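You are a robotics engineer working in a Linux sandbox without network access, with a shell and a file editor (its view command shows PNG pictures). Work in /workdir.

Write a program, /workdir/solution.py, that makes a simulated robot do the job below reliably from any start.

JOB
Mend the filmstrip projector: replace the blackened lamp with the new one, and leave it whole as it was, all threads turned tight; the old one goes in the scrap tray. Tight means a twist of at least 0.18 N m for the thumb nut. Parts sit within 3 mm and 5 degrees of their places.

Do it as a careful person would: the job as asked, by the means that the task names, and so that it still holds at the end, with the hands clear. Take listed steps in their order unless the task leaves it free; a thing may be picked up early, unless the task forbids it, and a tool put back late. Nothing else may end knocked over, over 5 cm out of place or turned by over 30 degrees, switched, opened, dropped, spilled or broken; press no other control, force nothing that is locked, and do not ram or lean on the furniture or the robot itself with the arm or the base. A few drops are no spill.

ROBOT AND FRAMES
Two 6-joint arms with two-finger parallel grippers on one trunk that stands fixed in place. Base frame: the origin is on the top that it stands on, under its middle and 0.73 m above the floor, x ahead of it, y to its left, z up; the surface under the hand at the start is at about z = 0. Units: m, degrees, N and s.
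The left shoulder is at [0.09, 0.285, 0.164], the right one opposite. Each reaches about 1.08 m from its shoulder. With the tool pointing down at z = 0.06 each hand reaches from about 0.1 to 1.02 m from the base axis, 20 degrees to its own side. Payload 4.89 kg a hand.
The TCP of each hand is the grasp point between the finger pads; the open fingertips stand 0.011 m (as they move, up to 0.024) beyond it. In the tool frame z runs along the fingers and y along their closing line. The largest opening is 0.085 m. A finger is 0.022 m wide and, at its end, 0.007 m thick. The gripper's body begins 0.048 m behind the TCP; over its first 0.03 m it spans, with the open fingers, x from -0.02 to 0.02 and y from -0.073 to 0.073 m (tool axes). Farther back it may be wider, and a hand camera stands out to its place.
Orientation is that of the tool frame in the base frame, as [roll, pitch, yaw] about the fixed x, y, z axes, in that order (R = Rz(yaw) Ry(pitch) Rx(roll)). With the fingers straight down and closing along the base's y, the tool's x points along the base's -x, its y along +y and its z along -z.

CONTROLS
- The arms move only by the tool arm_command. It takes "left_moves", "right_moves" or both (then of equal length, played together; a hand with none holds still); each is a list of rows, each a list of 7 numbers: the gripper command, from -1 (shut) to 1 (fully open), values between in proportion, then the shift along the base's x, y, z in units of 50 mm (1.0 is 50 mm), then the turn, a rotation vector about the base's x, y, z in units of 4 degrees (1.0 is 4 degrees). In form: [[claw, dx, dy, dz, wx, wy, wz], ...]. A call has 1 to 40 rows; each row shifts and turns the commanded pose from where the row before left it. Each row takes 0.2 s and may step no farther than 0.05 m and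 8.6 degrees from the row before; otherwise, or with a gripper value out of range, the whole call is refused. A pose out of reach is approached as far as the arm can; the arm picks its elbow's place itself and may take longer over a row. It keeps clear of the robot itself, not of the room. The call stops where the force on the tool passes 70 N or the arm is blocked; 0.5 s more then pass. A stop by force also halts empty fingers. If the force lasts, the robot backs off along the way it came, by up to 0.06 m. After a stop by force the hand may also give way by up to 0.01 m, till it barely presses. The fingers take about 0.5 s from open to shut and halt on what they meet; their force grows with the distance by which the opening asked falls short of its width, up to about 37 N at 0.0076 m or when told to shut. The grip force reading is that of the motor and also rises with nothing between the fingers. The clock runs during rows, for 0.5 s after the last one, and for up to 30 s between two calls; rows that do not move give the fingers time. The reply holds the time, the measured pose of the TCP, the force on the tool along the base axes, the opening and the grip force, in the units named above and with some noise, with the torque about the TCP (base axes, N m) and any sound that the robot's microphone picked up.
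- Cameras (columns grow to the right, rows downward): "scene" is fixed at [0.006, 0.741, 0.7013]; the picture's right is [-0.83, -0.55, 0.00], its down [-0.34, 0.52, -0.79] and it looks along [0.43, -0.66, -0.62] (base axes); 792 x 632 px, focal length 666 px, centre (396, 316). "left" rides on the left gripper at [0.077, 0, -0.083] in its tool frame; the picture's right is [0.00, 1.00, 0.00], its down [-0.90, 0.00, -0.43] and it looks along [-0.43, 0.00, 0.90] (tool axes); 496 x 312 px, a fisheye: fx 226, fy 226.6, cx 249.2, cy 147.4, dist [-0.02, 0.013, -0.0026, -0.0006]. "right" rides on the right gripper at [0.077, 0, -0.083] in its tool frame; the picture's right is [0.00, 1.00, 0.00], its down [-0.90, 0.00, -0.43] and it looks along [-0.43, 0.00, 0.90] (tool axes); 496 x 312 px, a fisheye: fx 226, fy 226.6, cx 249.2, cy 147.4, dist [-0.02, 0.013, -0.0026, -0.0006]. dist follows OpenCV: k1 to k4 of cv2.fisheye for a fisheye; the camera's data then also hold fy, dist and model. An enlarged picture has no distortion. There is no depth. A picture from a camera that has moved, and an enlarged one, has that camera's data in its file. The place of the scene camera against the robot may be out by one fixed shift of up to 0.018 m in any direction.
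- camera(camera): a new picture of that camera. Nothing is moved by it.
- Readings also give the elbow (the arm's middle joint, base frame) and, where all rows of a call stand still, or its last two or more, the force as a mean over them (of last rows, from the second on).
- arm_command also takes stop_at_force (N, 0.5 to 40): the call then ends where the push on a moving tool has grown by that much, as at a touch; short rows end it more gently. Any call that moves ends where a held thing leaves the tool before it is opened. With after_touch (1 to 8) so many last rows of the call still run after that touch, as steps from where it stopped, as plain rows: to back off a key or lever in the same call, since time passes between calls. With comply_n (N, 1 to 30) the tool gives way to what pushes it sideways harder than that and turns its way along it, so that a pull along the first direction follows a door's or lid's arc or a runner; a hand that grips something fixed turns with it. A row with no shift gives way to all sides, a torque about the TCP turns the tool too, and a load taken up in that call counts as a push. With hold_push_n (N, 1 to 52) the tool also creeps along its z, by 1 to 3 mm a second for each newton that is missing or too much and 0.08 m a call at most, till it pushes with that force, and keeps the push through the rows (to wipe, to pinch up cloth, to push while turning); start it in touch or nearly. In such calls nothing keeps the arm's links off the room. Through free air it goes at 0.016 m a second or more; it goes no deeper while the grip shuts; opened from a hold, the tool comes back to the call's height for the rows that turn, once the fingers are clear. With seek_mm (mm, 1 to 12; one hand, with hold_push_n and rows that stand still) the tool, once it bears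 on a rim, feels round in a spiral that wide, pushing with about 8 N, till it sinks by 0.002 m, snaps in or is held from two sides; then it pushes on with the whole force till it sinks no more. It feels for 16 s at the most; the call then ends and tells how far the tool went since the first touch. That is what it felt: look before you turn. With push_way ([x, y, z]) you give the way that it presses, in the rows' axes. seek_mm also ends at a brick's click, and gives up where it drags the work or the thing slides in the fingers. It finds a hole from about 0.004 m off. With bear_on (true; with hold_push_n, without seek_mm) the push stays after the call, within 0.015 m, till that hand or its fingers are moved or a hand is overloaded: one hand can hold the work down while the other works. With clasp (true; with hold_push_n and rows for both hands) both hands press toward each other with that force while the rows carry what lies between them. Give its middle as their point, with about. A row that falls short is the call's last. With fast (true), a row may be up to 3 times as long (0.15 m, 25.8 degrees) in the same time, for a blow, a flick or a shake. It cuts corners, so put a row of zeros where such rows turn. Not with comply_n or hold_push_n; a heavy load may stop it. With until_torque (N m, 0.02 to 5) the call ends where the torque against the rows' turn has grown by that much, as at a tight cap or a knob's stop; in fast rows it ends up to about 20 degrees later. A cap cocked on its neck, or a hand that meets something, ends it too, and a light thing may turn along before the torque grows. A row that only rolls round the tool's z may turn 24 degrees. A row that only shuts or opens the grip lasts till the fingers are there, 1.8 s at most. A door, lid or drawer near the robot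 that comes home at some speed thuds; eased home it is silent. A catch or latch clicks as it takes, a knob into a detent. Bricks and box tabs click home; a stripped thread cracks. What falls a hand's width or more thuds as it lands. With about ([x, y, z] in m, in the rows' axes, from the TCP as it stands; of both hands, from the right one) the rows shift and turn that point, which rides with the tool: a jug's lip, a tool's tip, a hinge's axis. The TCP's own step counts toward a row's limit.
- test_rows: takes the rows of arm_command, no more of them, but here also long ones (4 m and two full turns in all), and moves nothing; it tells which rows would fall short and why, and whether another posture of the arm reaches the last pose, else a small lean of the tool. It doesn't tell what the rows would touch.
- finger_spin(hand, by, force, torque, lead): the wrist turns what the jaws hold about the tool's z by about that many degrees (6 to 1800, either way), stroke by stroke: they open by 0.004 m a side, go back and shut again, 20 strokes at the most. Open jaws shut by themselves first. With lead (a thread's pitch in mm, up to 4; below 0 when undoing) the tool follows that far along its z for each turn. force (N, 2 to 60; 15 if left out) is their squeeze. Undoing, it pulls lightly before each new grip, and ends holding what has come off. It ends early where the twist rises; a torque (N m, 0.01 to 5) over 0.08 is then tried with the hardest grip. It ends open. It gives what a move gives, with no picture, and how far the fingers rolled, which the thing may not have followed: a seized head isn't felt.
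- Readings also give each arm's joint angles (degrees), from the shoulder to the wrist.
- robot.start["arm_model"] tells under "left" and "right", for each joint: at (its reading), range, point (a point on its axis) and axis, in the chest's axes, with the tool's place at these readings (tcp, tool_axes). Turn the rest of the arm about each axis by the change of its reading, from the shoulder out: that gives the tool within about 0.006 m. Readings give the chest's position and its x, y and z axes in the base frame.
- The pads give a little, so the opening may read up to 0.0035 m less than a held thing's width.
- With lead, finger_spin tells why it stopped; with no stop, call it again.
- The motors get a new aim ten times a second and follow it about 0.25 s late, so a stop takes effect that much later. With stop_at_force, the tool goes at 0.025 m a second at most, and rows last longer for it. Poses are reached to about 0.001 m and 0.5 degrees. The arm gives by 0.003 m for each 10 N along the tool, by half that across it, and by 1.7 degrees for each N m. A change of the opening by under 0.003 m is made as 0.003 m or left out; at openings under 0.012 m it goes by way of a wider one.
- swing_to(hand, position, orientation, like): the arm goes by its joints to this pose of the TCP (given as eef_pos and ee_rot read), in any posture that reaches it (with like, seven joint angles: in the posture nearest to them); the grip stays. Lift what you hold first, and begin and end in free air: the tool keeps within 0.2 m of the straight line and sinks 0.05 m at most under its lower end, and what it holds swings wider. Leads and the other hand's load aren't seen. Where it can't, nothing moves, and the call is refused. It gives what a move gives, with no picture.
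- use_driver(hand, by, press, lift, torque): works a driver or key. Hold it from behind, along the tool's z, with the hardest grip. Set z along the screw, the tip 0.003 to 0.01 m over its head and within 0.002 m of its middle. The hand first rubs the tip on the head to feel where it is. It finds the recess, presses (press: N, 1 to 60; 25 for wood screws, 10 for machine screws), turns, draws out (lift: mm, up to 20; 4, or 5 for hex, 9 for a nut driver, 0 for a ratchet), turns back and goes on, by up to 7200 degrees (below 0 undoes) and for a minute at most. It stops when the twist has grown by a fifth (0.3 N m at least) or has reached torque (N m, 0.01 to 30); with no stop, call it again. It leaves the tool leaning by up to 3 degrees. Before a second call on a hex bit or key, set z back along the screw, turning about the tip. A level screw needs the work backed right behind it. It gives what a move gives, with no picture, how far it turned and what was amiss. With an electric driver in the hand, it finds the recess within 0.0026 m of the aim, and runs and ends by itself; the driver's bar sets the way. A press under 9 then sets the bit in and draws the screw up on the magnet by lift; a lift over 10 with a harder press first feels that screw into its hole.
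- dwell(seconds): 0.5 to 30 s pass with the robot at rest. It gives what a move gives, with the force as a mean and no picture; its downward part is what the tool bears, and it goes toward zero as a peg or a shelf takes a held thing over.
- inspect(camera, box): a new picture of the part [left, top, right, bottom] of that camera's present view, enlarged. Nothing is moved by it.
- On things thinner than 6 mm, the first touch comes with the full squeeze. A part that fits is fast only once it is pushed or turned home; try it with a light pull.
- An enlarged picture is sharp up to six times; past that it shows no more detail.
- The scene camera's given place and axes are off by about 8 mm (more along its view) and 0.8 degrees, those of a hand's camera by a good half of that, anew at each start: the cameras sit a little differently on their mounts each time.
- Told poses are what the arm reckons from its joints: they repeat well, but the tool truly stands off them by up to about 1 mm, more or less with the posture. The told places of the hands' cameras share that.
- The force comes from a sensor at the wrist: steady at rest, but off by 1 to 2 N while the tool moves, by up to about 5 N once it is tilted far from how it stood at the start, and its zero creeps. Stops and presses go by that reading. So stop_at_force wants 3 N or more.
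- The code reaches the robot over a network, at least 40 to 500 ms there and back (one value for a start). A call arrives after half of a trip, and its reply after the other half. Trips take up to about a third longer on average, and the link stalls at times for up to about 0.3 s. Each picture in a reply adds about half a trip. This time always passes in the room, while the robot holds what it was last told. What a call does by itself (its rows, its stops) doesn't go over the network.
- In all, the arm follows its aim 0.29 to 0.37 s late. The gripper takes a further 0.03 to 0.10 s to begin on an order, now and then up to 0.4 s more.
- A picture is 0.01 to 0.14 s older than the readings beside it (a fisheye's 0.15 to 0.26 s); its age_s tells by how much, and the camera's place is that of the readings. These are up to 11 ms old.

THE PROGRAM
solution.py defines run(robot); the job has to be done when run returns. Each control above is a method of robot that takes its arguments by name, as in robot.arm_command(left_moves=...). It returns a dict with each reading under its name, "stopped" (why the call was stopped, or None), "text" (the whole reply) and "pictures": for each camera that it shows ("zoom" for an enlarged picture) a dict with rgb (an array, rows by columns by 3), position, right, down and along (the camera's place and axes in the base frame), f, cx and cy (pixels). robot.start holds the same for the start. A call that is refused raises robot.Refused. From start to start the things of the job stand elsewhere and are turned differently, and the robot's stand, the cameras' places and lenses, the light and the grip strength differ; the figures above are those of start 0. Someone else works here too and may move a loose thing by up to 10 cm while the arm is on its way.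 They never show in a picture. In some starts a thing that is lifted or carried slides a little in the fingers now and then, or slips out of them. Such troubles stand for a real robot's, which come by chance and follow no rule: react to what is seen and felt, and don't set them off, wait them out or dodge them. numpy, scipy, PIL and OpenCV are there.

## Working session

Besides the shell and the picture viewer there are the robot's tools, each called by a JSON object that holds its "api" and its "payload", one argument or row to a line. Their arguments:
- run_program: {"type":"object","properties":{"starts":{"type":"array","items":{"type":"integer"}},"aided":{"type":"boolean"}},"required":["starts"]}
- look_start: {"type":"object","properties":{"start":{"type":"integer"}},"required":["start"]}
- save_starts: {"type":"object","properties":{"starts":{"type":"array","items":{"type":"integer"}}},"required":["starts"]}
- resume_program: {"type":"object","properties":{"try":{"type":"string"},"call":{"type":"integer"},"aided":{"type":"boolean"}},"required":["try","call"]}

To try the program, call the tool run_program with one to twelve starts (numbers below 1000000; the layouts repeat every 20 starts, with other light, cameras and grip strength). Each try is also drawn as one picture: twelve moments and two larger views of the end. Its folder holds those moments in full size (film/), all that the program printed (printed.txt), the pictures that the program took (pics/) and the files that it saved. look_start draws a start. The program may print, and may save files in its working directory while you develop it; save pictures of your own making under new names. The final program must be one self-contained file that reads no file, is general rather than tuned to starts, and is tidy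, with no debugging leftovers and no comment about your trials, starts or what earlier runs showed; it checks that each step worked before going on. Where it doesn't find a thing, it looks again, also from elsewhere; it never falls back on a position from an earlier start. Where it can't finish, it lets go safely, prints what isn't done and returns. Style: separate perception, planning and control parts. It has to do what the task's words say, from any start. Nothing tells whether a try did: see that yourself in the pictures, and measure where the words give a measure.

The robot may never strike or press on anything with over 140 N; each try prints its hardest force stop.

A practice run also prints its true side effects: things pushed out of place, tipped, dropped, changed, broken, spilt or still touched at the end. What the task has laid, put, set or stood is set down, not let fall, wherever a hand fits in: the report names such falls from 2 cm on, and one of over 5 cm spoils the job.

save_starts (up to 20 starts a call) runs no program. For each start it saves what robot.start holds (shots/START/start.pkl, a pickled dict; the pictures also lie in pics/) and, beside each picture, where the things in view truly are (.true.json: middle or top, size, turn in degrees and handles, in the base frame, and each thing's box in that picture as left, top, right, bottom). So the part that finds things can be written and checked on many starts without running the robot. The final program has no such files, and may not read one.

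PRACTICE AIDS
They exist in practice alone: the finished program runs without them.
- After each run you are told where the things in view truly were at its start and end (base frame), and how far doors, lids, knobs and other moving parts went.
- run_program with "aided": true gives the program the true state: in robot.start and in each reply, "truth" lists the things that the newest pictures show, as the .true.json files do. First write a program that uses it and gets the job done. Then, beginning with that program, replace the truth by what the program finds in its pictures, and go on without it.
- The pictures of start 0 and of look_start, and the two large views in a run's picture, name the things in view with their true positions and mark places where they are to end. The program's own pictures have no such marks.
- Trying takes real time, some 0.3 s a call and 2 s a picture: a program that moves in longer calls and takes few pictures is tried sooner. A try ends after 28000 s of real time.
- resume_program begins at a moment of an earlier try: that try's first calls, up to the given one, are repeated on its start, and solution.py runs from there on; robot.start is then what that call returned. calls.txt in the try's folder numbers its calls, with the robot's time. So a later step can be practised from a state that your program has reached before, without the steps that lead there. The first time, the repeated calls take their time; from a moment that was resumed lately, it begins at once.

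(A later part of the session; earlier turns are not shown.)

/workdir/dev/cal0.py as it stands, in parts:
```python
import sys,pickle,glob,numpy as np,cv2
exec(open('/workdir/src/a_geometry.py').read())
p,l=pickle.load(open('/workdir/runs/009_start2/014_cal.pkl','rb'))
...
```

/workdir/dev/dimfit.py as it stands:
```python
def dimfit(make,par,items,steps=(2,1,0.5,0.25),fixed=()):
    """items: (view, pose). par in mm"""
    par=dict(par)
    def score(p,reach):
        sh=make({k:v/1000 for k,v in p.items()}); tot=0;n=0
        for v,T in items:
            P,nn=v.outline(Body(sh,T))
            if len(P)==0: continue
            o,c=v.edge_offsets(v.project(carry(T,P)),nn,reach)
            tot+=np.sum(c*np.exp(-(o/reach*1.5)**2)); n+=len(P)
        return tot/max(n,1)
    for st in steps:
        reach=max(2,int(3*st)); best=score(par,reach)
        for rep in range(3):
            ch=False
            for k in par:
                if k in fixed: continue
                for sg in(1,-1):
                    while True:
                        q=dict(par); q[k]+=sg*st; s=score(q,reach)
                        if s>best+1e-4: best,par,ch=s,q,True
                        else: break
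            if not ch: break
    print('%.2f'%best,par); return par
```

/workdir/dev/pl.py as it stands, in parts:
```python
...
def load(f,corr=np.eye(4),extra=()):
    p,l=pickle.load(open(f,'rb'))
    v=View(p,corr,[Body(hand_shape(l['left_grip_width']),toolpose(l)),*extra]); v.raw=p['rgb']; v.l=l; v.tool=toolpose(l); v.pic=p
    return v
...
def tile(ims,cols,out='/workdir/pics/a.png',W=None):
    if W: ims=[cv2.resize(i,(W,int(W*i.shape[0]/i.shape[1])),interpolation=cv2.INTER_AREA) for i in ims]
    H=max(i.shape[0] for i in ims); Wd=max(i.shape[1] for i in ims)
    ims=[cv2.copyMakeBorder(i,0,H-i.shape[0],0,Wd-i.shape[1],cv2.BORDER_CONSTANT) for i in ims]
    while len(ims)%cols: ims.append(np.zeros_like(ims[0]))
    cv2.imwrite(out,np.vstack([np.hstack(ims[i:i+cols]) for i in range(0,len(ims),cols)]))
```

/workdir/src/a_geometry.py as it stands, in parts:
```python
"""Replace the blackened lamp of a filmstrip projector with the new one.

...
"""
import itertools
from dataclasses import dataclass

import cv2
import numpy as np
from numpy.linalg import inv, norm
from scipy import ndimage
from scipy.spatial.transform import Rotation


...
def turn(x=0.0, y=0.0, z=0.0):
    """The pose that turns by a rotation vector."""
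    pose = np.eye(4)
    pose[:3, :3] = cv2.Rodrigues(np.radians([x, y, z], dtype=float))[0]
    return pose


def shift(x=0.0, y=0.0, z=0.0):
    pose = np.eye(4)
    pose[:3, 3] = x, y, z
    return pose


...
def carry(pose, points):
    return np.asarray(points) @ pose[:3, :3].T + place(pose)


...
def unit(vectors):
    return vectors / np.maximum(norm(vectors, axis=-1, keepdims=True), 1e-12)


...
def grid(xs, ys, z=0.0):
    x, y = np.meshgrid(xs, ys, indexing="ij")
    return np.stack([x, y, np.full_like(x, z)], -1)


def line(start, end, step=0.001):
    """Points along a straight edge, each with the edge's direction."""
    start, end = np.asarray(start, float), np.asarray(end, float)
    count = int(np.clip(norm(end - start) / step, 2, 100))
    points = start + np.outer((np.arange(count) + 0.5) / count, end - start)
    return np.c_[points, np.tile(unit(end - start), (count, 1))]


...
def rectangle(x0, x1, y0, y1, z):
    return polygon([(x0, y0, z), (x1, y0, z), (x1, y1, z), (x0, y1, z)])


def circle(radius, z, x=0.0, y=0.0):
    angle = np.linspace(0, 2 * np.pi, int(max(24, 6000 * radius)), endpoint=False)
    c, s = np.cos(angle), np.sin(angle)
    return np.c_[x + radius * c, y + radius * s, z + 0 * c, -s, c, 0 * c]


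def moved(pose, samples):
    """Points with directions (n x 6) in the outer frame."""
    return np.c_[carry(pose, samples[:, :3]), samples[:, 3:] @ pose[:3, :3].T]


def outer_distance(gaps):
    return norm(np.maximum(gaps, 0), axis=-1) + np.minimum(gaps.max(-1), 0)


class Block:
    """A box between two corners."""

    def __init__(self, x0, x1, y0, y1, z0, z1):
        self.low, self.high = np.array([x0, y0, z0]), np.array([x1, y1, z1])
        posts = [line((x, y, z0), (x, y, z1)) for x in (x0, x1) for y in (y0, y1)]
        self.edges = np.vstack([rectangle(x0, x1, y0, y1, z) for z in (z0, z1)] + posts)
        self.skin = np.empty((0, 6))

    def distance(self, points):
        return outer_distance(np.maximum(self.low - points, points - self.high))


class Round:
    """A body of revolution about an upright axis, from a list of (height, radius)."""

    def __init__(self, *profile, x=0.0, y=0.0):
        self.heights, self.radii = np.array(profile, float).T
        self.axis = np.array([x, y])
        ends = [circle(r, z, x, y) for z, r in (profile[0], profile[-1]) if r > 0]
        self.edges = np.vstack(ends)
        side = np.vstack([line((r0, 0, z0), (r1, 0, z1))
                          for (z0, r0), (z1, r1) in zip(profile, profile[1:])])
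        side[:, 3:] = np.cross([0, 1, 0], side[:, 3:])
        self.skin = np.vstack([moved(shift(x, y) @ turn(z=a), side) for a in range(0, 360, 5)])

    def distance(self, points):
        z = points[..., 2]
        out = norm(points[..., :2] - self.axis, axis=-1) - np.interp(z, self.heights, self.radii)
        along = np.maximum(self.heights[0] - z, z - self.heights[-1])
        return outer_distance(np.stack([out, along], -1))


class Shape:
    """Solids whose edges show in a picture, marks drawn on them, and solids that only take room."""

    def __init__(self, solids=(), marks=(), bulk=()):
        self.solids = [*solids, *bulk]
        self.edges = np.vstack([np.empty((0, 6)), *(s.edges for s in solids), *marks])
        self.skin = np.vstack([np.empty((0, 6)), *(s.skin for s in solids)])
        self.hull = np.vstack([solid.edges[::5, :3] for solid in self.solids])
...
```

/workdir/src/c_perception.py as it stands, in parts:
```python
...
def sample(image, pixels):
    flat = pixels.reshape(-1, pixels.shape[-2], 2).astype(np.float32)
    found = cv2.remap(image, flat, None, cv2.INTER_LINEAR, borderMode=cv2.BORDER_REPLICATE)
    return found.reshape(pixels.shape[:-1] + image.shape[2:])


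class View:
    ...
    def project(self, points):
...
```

View /workdir/pics/a.png

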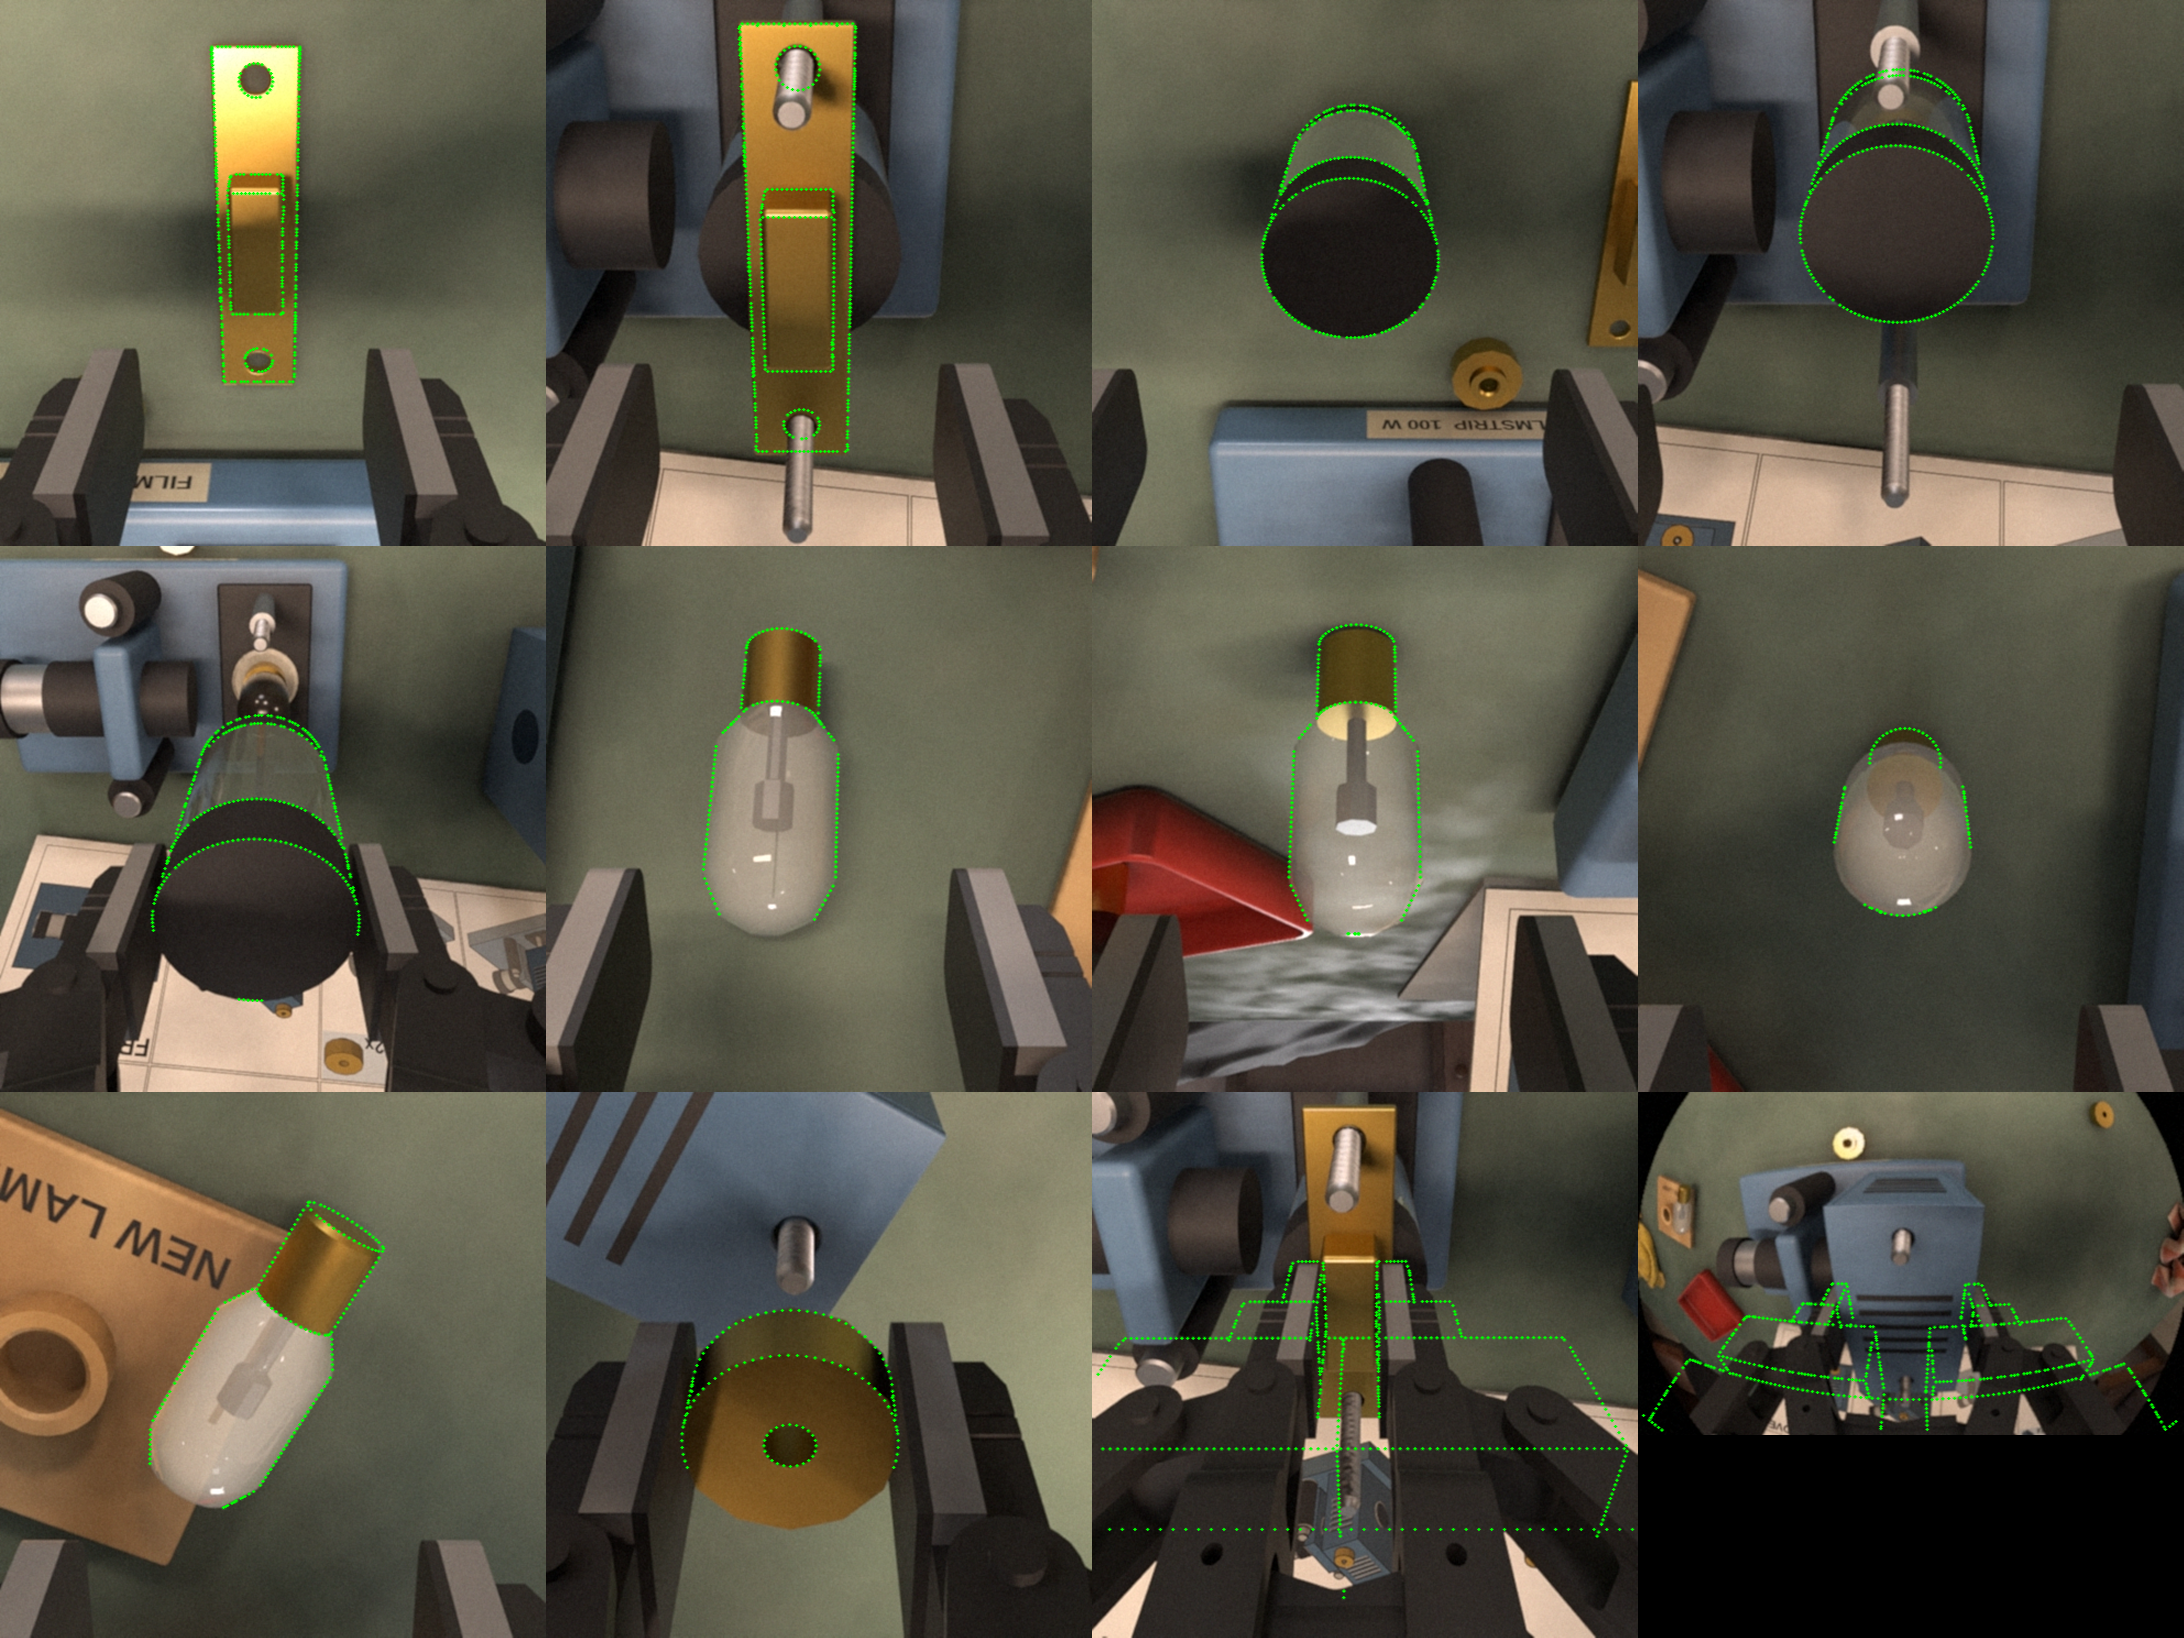

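```bash
cd /workdir && cat > dev/col.py <<'EOF'
exec(open('/workdir/dev/pl.py').read())
corr=pickle.load(open('/workdir/dev/corr.pkl','rb'))
def chroma(rgb):
    l=np.log(rgb+6); return np.stack([l[...,0]-l[...,1],l[...,2]-l[...,1],l.mean(-1)],-1)
ims=[]
for s in range(10):
    v=load(f'runs/009_start{s}/005_over.pkl',corr[s]); c=chroma(v.rgb)
    G=grid(np.arange(.1,.45,.005),np.arange(-.3,.45,.005)); t=np.median(sample(c,v.project(G)).reshape(-1,3),0)
    tr={k['name']:k for k in v.l['truth'] if 'centre' in k}
    def at(p): return (sample(c,v.project(np.array([p],float)))[0]-t).round(2)
    print(s,'tab',t.round(2),'grain %.1f'%v.grain,'hood',at([.355,.14,.134]),'base',at([.28,.0,.03]),'nut',at([.372,.128,.148]),'tray',at([tr['scrap tray']['centre'][0]-.02,tr['scrap tray']['centre'][1],0]),'lamp',at(tr['new lamp']['centre']),'wood',at(np.add(tr['lamp holder']['centre'],[0.025,0,0])),'blk',at([.33,.03,.095]))
    for f in (f'runs/009_start{s}/005_over.pkl',f'runs/009_start{s}/016_lampw.pkl',f'runs/009_start{s}/019_lamp.pkl'):
        if s in(1,2,3,5,7,8,9) and os.path.exists(f):
            w=load(f,corr[s]); d=chroma(w.rgb)-t
            if 'over' in f: continue
            ims+=[w.raw[:,:,::-1],np.clip(128+np.stack([d[...,1]*250,0*d[...,0],d[...,0]*250],-1),0,255).astype('u1')]
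tile(ims,8,W=250)
EOF
python3 dev/col.py
```

```text
0 tab [-0.05 -0.16  4.9 ] grain 5.1 hood [-0.07  0.26  0.28] base [0.02 0.21 0.52] nut [ 0.28 -0.46  0.12] tray [ 1.    0.02 -0.36] lamp [0.08 0.11 0.34] wood [ 0.29 -0.19  0.31] blk [ 0.14  0.09 -0.29]
1 tab [-0.06 -0.15  4.64] grain 3.8 hood [-0.07  0.29  0.27] base [0.03 0.22 0.48] nut [ 0.29 -0.46  0.11] tray [ 1.13 -0.01 -0.52] lamp [0.13 0.08 0.36] wood [ 0.3  -0.21  0.21] blk [ 0.15  0.12 -0.39]
2 tab [ 0.01 -0.21  4.79] grain 4.6 hood [-0.08  0.27  0.3 ] base [0.03 0.22 0.52] nut [ 0.24 -0.32  0.18] tray [ 1.07 -0.01 -0.4 ] lamp [0.11 0.08 0.35] wood [ 0.31 -0.21  0.25] blk [ 0.14  0.11 -0.3 ]
3 tab [-0.1  -0.14  4.85] grain 4.8 hood [-0.08  0.27  0.27] base [0.02 0.22 0.48] nut [ 0.29 -0.49  0.09] tray [ 1.06  0.01 -0.45] lamp [0.09 0.09 0.43] wood [ 0.3  -0.21  0.26] blk [ 0.13  0.1  -0.33]
4 tab [ 0.06 -0.25  4.66] grain 3.7 hood [-0.07  0.27  0.26] base [0.02 0.22 0.5 ] nut [ 0.23 -0.26  0.16] tray [ 1.09 -0.03 -0.45] lamp [0.08 0.1  0.31] wood [ 0.31 -0.23  0.18] blk [ 0.15  0.1  -0.38]
5 tab [-0.06 -0.17  4.74] grain 4.3 hood [-0.08  0.27  0.29] base [0.03 0.21 0.49] nut [ 0.22 -0.25  0.16] tray [ 1.09 -0.01 -0.4 ] lamp [0.13 0.08 0.33] wood [ 0.29 -0.2   0.37] blk [ 0.13  0.12 -0.42]
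6 tab [-0.03 -0.17  4.55] grain 4.3 hood [-0.09  0.27  0.29] base [0.03 0.22 0.47] nut [ 0.23 -0.28  0.12] tray [ 1.08 -0.   -0.44] lamp [0.08 0.11 0.33] wood [ 0.3  -0.22  0.29] blk [ 0.14  0.11 -0.5 ]
7 tab [-0.07 -0.21  4.54] grain 3.9 hood [-0.09  0.29  0.23] base [0.02 0.22 0.47] nut [ 0.3  -0.5   0.03] tray [ 1.07  0.02 -0.44] lamp [0.09 0.1  0.3 ] wood [ 0.3  -0.22  0.29] blk [ 0.14  0.12 -0.4 ]
8 tab [-0.04 -0.18  4.71] grain 4.0 hood [-0.07  0.28  0.26] base [0.03 0.22 0.53] nut [ 0.24 -0.32  0.13] tray [ 1.13 -0.02 -0.46] lamp [0.09 0.11 0.35] wood [ 0.29 -0.2   0.32] blk [ 0.14  0.12 -0.37]
9 tab [-0.08 -0.16  4.73] grain 4.5 hood [-0.08  0.26  0.28] base [0.03 0.22 0.5 ] nut [ 0.3  -0.54  0.09] tray [ 1.11  0.01 -0.47] lamp [0.11 0.09 0.29] wood [ 0.3  -0.2   0.17] blk [ 0.17  0.13 -0.28]
```

View /workdir/pics/a.png

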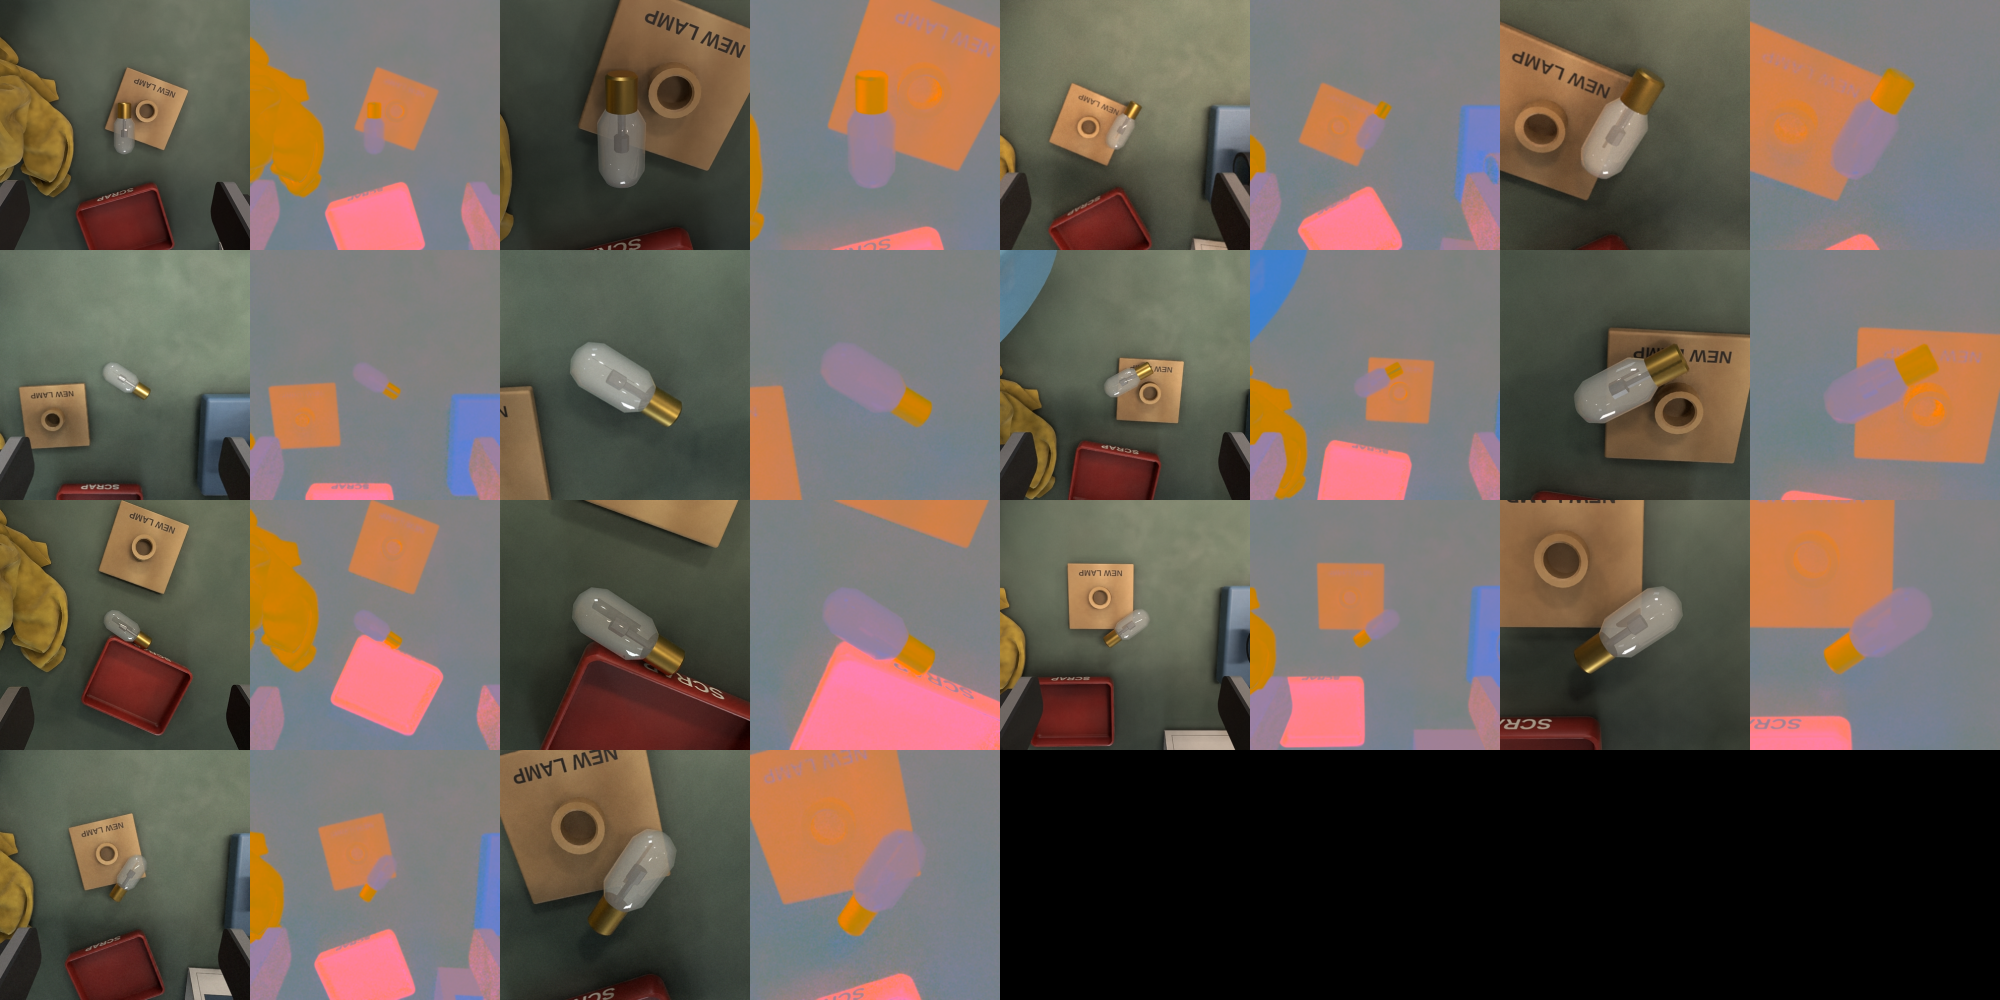

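```bash
cd /workdir
python3 - <<'EOF'
import re
p='/workdir/src/a_geometry.py'
s=open(p).read()
a=s.index('class Block:')
s=s[:a]+'''class Block:
    """A box between two corners."""

    def __init__(self, x0, x1, y0, y1, z0, z1):
        self.low, self.high = np.array([x0, y0, z0]), np.array([x1, y1, z1])
        uprights = [line((x, y, z0), (x, y, z1)) for x in (x0, x1) for y in (y0, y1)]
        self.edges = np.vstack([rectangle(x0, x1, y0, y1, z) for z in (z0, z1)] + uprights)
        self.skin = np.empty((0, 6))
        self.points = np.vstack([self.edges[::7, :3], *itertools.product((x0, x1), (y0, y1), (z0, z1))])

    def distance(self, points):
        return outer_distance(np.maximum(self.low - points, points - self.high))


class Round:
    """A body of revolution about an upright axis, from pairs of height and radius."""

    def __init__(self, *profile, x=0.0, y=0.0):
        self.heights, self.radii = np.array(profile, float).T
        self.axis = np.array([x, y])
        self.edges = np.vstack([circle(r, z, x, y) for z, r in (profile[0], profile[-1])])
        self.points = np.vstack([circle(r, z, x, y)[::6, :3] for z, r in profile])
        side = [line((r0, 0, z0), (r1, 0, z1)) for (z0, r0), (z1, r1) in zip(profile, profile[1:])]
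        bends = [np.r_[r, 0, z, unit(before[-1, 3:] * (1 - share) + after[0, 3:] * share)]
                 for (z, r), before, after in zip(profile[1:], side, side[1:])
                 for share in np.linspace(0, 1, 12)]
        side = np.vstack(side + bends)
        side[:, 3:] = np.cross([0, 1, 0], side[:, 3:])
        self.skin = np.vstack([moved(shift(x, y) @ turn(z=a), side) for a in range(0, 360, 5)])

    def distance(self, points):
        z = points[..., 2]
        out = norm(points[..., :2] - self.axis, axis=-1) - np.interp(z, self.heights, self.radii)
        along = np.maximum(self.heights[0] - z, z - self.heights[-1])
        return outer_distance(np.stack([out, along], -1))


class Shape:
    """Solids whose edges show in a picture, marks drawn on them, and bulk that only takes room."""

    def __init__(self, solids=(), marks=(), bulk=()):
        self.solids = [*solids, *bulk]
        self.edges = np.vstack([np.empty((0, 6)), *(solid.edges for solid in solids), *marks])
        self.skin = np.vstack([np.empty((0, 6)), *(solid.skin for solid in solids)])
        self.points = np.vstack([solid.points for solid in self.solids])
        self.middle = np.round((self.points.min(0) + self.points.max(0)) / 2, 3)
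        self.radius = norm(self.points - self.middle, axis=1).max()

    def distance(self, points):
        return np.min([solid.distance(points) for solid in self.solids], axis=0)

    def outline(self, eye):
        """Edges and rims as they run for an eye in the shape's frame, hidden ones included."""
        sight = unit(eye - self.skin[:, :3])
        rim = np.abs(np.sum(sight * self.skin[:, 3:], 1)) < 0.045
        rims = np.c_[self.skin[rim, :3], np.cross(sight[rim], self.skin[rim, 3:])]
        return np.vstack([self.edges, rims])


@dataclass
class Body:
    shape: Shape
    pose: np.ndarray

    @property
    def middle(self):
        return carry(self.pose, self.shape.middle)

    @property
    def points(self):
        return carry(self.pose, self.shape.points)

    def distance(self, points):
        return self.shape.distance(carry(inv(self.pose), points))

    def gap(self, other, enough=0.03):
        """The distance to another body; beyond `enough` it is only a lower bound."""
        bound = norm(self.middle - other.middle) - self.shape.radius - other.shape.radius
        if bound > enough:
            return bound
        return min(self.distance(other.points).min(), other.distance(self.points).min())


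'''
s=s.replace("import itertools\nfrom dataclasses import dataclass\n","import itertools\nfrom dataclasses import dataclass\nfrom functools import lru_cache\n").replace("from scipy import ndimage\n","from scipy import ndimage\nfrom scipy.optimize import least_squares\n")
open(p,'w').write(s)
EOF
cat > src/b_models.py <<'EOF'
# ==================================================================================================
# Models of the hand and of the things
# ==================================================================================================

FULL_OPENING = 0.085
PAD = 0.011
DOWN = turn(y=180)
CAMERA = Shape(bulk=[Block(0.050, 0.110, -0.028, 0.028, -0.135, -0.070),
                     Block(0.030, 0.080, -0.028, 0.028, -0.150, -0.110)])


def fingertip(opening):
    """How far the fingertips stand beyond the TCP."""
    return 0.0245 - 0.0135 * (opening / FULL_OPENING) ** 2.6


@lru_cache(maxsize=None)
def gripper(millimetres):
    """The gripper at an opening, in the tool frame."""
    tip, gap = fingertip(millimetres / 1000), millimetres / 2000
    links = [(PAD, 0.008, tip - 0.020, tip), (0.013, 0.015, tip - 0.042, tip - 0.020),
             (0.020, 0.032, -0.050, tip - 0.042)]
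    fingers = [Block(-x, x, *sorted((side * gap, side * (gap + thick))), z0, z1)
               for x, thick, z0, z1 in links for side in (-1, 1)]
    return Shape(bulk=fingers + [Block(-0.020, 0.020, -0.073, 0.073, -0.085, -0.048),
                                 Block(-0.039, 0.039, -0.060, 0.060, -0.180, -0.085)])


def hand(tool, opening):
    return Body(gripper(round(opening * 1000)), tool)


# Each tint tests a pixel's redness, blueness and brightness: log ratios, relative to the table's.
TINTS = {
    "table": lambda r, b, v: (r + b < 0.13) & (r > -0.2) & (r < 0.09) & (b > -0.13) & (b < 0.12),
    "blue": lambda r, b, v: (b > 0.13) & (b - r > 0.14),
    "red": lambda r, b, v: (r > 0.6) & (b > -0.3),
    "wood": lambda r, b, v: (r > 0.18) & (r < 0.5) & (b < -0.08) & (b > -0.42),
    "brass": lambda r, b, v: ((b < -0.24) & (r > 0.08) & (r < 0.7)) | ((v > 0.45) & (b < 0.05)) | (v > 0.7),
    "clear": lambda r, b, v: (r + b > 0.11) & (r < 0.28) & (b > -0.04) & (b - r < 0.13) & (v > -0.8),
    "black": lambda r, b, v: (r + b > 0.11) & (r < 0.45) & (b > -0.1) & (b - r < 0.16) & (v < -0.1),
}


def patch(x0, x1, y0, y1, z, columns=4, rows=4):
    return grid(np.linspace(x0, x1, columns), np.linspace(y0, y1, rows), z).reshape(-1, 3)


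def rings(radius, *heights, count=8):
    angle = np.linspace(0, 2 * np.pi, count, endpoint=False)
    return np.array([(radius * np.cos(a), radius * np.sin(a), z) for z in heights for a in angle])


def border(x0, x1, y0, y1, z, count=24):
    points = rectangle(x0, x1, y0, y1, z)[:, :3]
    return points[::len(points) // count]


@dataclass
class Pinch:
    """A way to hold a part. The pads meet `height` up its axis and reach `depth` past that point."""
    height: float
    depth: float
    width: float
    opening: float
    way: tuple = None  # the closing line in the part's frame; None for any diameter


@dataclass
class Kind:
    """A sort of thing. Its frame stands on the middle of its foot, with z up."""
    shape: Shape
    patches: list  # (tint, points) that tell it in a picture; "not " before a tint turns the test round
    period: float = 0  # the turn about z after which it looks the same; 0 if it is round
    rests: tuple = ((0, 0),)  # the turns about x and y in which it can lie, the most upright first
    pinches: tuple = ()

    def resting(self, rest):
        """The pose in which it lies on the plane z = 0, its middle over the origin."""
        pose = turn(*rest) @ shift(*-self.shape.middle)
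        return shift(z=-carry(pose, self.shape.points)[:, 2].min()) @ pose


POST = 0.042
POST_TOP = 0.150
TRAY_FLOOR = 0.004

# The projector's frame stands under the lamp, with x along the two posts and the lens toward -y.
PROJECTOR = Kind(
    Shape([Block(-0.0622, 0.0622, -0.155, 0.0445, 0, 0.028),
           Block(-0.0505, 0.0505, -0.0245, 0.0245, 0.028, 0.036),
           *(Round((0.036, 0.005), (0.112, 0.005), x=x) for x in (-POST, POST)),
           *(Round((0.112, 0.003), (0.149, 0.003), (POST_TOP, 0.002), x=x) for x in (-POST, POST)),
           *(Round((0.028, 0.012), (0.092, 0.012), x=x, y=-0.068) for x in (-0.046, 0.046)),
           *(Round((0.092, 0.0068), (0.102, 0.0065), x=x, y=-0.068) for x in (-0.046, 0.046))],
          bulk=[Block(-0.031, 0.031, -0.072, -0.057, 0.028, 0.107),
                Block(-0.019, 0.019, -0.150, -0.030, 0.055, 0.094),
                Round((0.036, 0.018), (0.042, 0.018)), Round((0.042, 0.011), (0.052, 0.011))]),
    [("blue", np.vstack([patch(-0.056, -0.04, -0.148, -0.1, 0.028, 2), patch(0.04, 0.056, -0.148, -0.1, 0.028, 2),
                         patch(-0.056, 0.056, 0.038, 0.038, 0.028, 8, 1)])),
     ("blue", patch(-0.026, 0.026, -0.065, -0.065, 0.105, 6, 1)),
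     ("not blue", patch(-0.012, 0.012, -0.145, -0.085, 0.08, 3)),
     ("not blue", patch(-0.046, 0.046, -0.074, -0.062, 0.092, 2, 3)),
     ("not blue", border(-0.072, 0.072, -0.165, 0.055, 0.028))],
    period=360)

HOOD = Kind(
    Shape([Block(-0.055, 0.055, -0.029, 0.029, 0, 0.104)],
          [rectangle(x - 0.0015, x + 0.0015, -0.02, 0.02, 0.104) for x in 0.008 * np.arange(-2, 3)]),
    [("blue", border(-0.053, 0.053, -0.027, 0.027, 0.102)), ("blue", border(-0.053, 0.053, -0.027, 0.027, 0.002))],
    period=180, pinches=(Pinch(0.095, 0.010, 0.058, 0.080, (0, 1, 0)),))

BAR = Kind(
    Shape([Block(-0.05, 0.05, -0.011, 0.011, 0, 0.0025), Block(-0.0175, 0.0175, -0.007, 0.007, 0.0025, 0.017)],
          [circle(0.0042, 0.0025, x) for x in (-POST, POST)]),
    [("brass", border(-0.048, 0.048, -0.009, 0.009, 0.002)), ("not brass", border(-0.056, 0.056, -0.018, 0.018, 0.002))],
    period=180, pinches=(Pinch(0.012, 0.0055, 0.014, 0.034, (0, 1, 0)),))

CHIMNEY = Kind(
    Shape([Round((0, 0.022), (0.075, 0.022))], [circle(0.022, 0.058), circle(0.022, 0.008)]),
    [("black", np.vstack([rings(0.019, 0.061, 0.073), rings(0.008, 0.067)])), ("not black", rings(0.028, 0.075))],
    rests=((0, 0), (0, 90), (0, -90), (0, 180)), pinches=(Pinch(0.068, 0.008, 0.044, 0.062),))

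NUT = Kind(
    Shape([Round((0.004, 0.0132), (0.014, 0.0132))], [circle(0.0032, 0.014)], [Round((0, 0.006), (0.004, 0.006))]),
    [("brass", rings(0.011, 0.006, 0.013)), ("not brass", rings(0.019, 0.009, count=12))],
    rests=((0, 0), (0, 90), (0, -90), (0, 180)), pinches=(Pinch(0.009, 0.006, 0.027, 0.045),))


def lamp_kind(glass):
    return Kind(
        Shape([Round((0, 0.008), (0.018, 0.008)),
               Round((0.018, 0.008), (0.0247, 0.0123), (0.052, 0.0123), (0.0597, 0.0085), (0.062, 0.001))]),
        [(glass, np.vstack([rings(0.010, 0.028, 0.04, 0.052), rings(0.004, 0.058)])),
         ("brass", rings(0.006, 0.003, 0.009, 0.014))],
        rests=((0, 0), (0, 90), (0, -90)),
        pinches=(Pinch(0.041, 0.009, 0.0245, 0.039), Pinch(0.031, 0.008, 0.062, 0.078, (0, 0, 1))))


TRAY = Kind(
    Shape(marks=[rectangle(-0.055, 0.055, -0.045, 0.045, 0.021)],
          bulk=[Block(-0.055, 0.055, -0.045, 0.045, 0, TRAY_FLOOR),
                *(Block(x - 0.002, x + 0.002, -0.045, 0.045, 0, 0.021) for x in (-0.053, 0.053)),
                *(Block(-0.055, 0.055, y - 0.002, y + 0.002, 0, 0.021) for y in (-0.043, 0.043))]),
    [("red", border(-0.051, 0.051, -0.041, 0.041, 0.018)), ("not red", border(-0.064, 0.064, -0.054, 0.054, 0.018))],
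    period=180)

HOLDER = Kind(
    Shape([Block(-0.04, 0.04, -0.04, 0.04, 0, 0.010), Round((0.010, 0.013), (0.022, 0.013))]),
    [("wood", border(-0.037, 0.037, -0.037, 0.037, 0.010)), ("not wood", border(-0.047, 0.047, -0.047, 0.047, 0.005))],
    period=90)

LEAFLET = Kind(
    Shape([Block(0, 0.002, -0.21, 0.21, 0, 0.297)]),
    [("clear", np.array([(0, y, z) for y in np.linspace(-0.202, 0.202, 12) for z in (0.008, 0.11)])),
     ("table", patch(-0.012, -0.012, -0.2, 0.2, -0.006, 1, 12)),
     ("not clear", np.array([(0, y, z) for y in (-0.222, 0.222) for z in (0.01, 0.04, 0.07, 0.1)]))],
    period=360, rests=((0, 26.8),))

KINDS = {"projector": PROJECTOR, "leaflet": LEAFLET, "tray": TRAY, "holder": HOLDER,
         "hood": HOOD, "clamp bar": BAR, "chimney": CHIMNEY, "first nut": NUT, "second nut": NUT,
         "old lamp": lamp_kind("black"), "new lamp": lamp_kind("clear")}


@dataclass
class Seat:
    """Where a part sits on the projector, and how high over that it first meets its guide."""
    pose: np.ndarray
    entry: float


SEATS = {"old lamp": Seat(shift(z=0.042), 0.010), "new lamp": Seat(shift(z=0.042), 0.010),
         "chimney": Seat(shift(z=0.036), 0.006), "clamp bar": Seat(shift(z=0.112), 0.038),
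         "hood": Seat(shift(z=0.030), 0.019),
         "first nut": Seat(shift(-POST, 0, 0.134), 0.016), "second nut": Seat(shift(POST, 0, 0.134), 0.016)}
NUTS = ("first nut", "second nut")
COVERS = ("chimney", "clamp bar", "hood")


EOF
python3 - <<'EOF'
import pickle,numpy as np,cv2
for s in (0,1,4,7):
  for f in ('005_over','016_lampw','008_cal'):
    try: p,l=pickle.load(open(f'/workdir/runs/009_start{s}/{f}.pkl','rb'))
    except: continue
    rgb=cv2.GaussianBlur(p['rgb'].astype('f4'),(0,0),1.0)
    M=np.array([[1,1,1]/np.sqrt(3),[1,-1,0]/np.sqrt(2),[1,1,-2]/np.sqrt(6)],'f4')
    o=rgb@M.T; g=np.hypot(cv2.Sobel(o,cv2.CV_32F,1,0),cv2.Sobel(o,cv2.CV_32F,0,1))/8
    print(s,f,np.percentile(g.reshape(-1,3),30,axis=0).round(2),np.median(g.reshape(-1,3),0).round(2))
EOF
```

```text
0 005_over [1.51 0.27 0.28] [2.57 0.41 0.43]
0 008_cal [1.17 0.26 0.28] [1.77 0.38 0.41]
1 005_over [0.96 0.13 0.13] [1.78 0.21 0.22]
1 016_lampw [0.5  0.11 0.11] [0.77 0.16 0.16]
1 008_cal [0.56 0.11 0.12] [0.91 0.16 0.19]
4 005_over [0.91 0.14 0.15] [1.7  0.22 0.27]
4 016_lampw [0.42 0.09 0.1 ] [0.62 0.13 0.14]
4 008_cal [0.57 0.11 0.12] [0.96 0.16 0.19]
7 005_over [1.03 0.18 0.19] [1.81 0.27 0.31]
7 016_lampw [0.7  0.16 0.17] [1.04 0.24 0.25]
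7 008_cal [0.78 0.17 0.18] [1.22 0.25 0.28]
```

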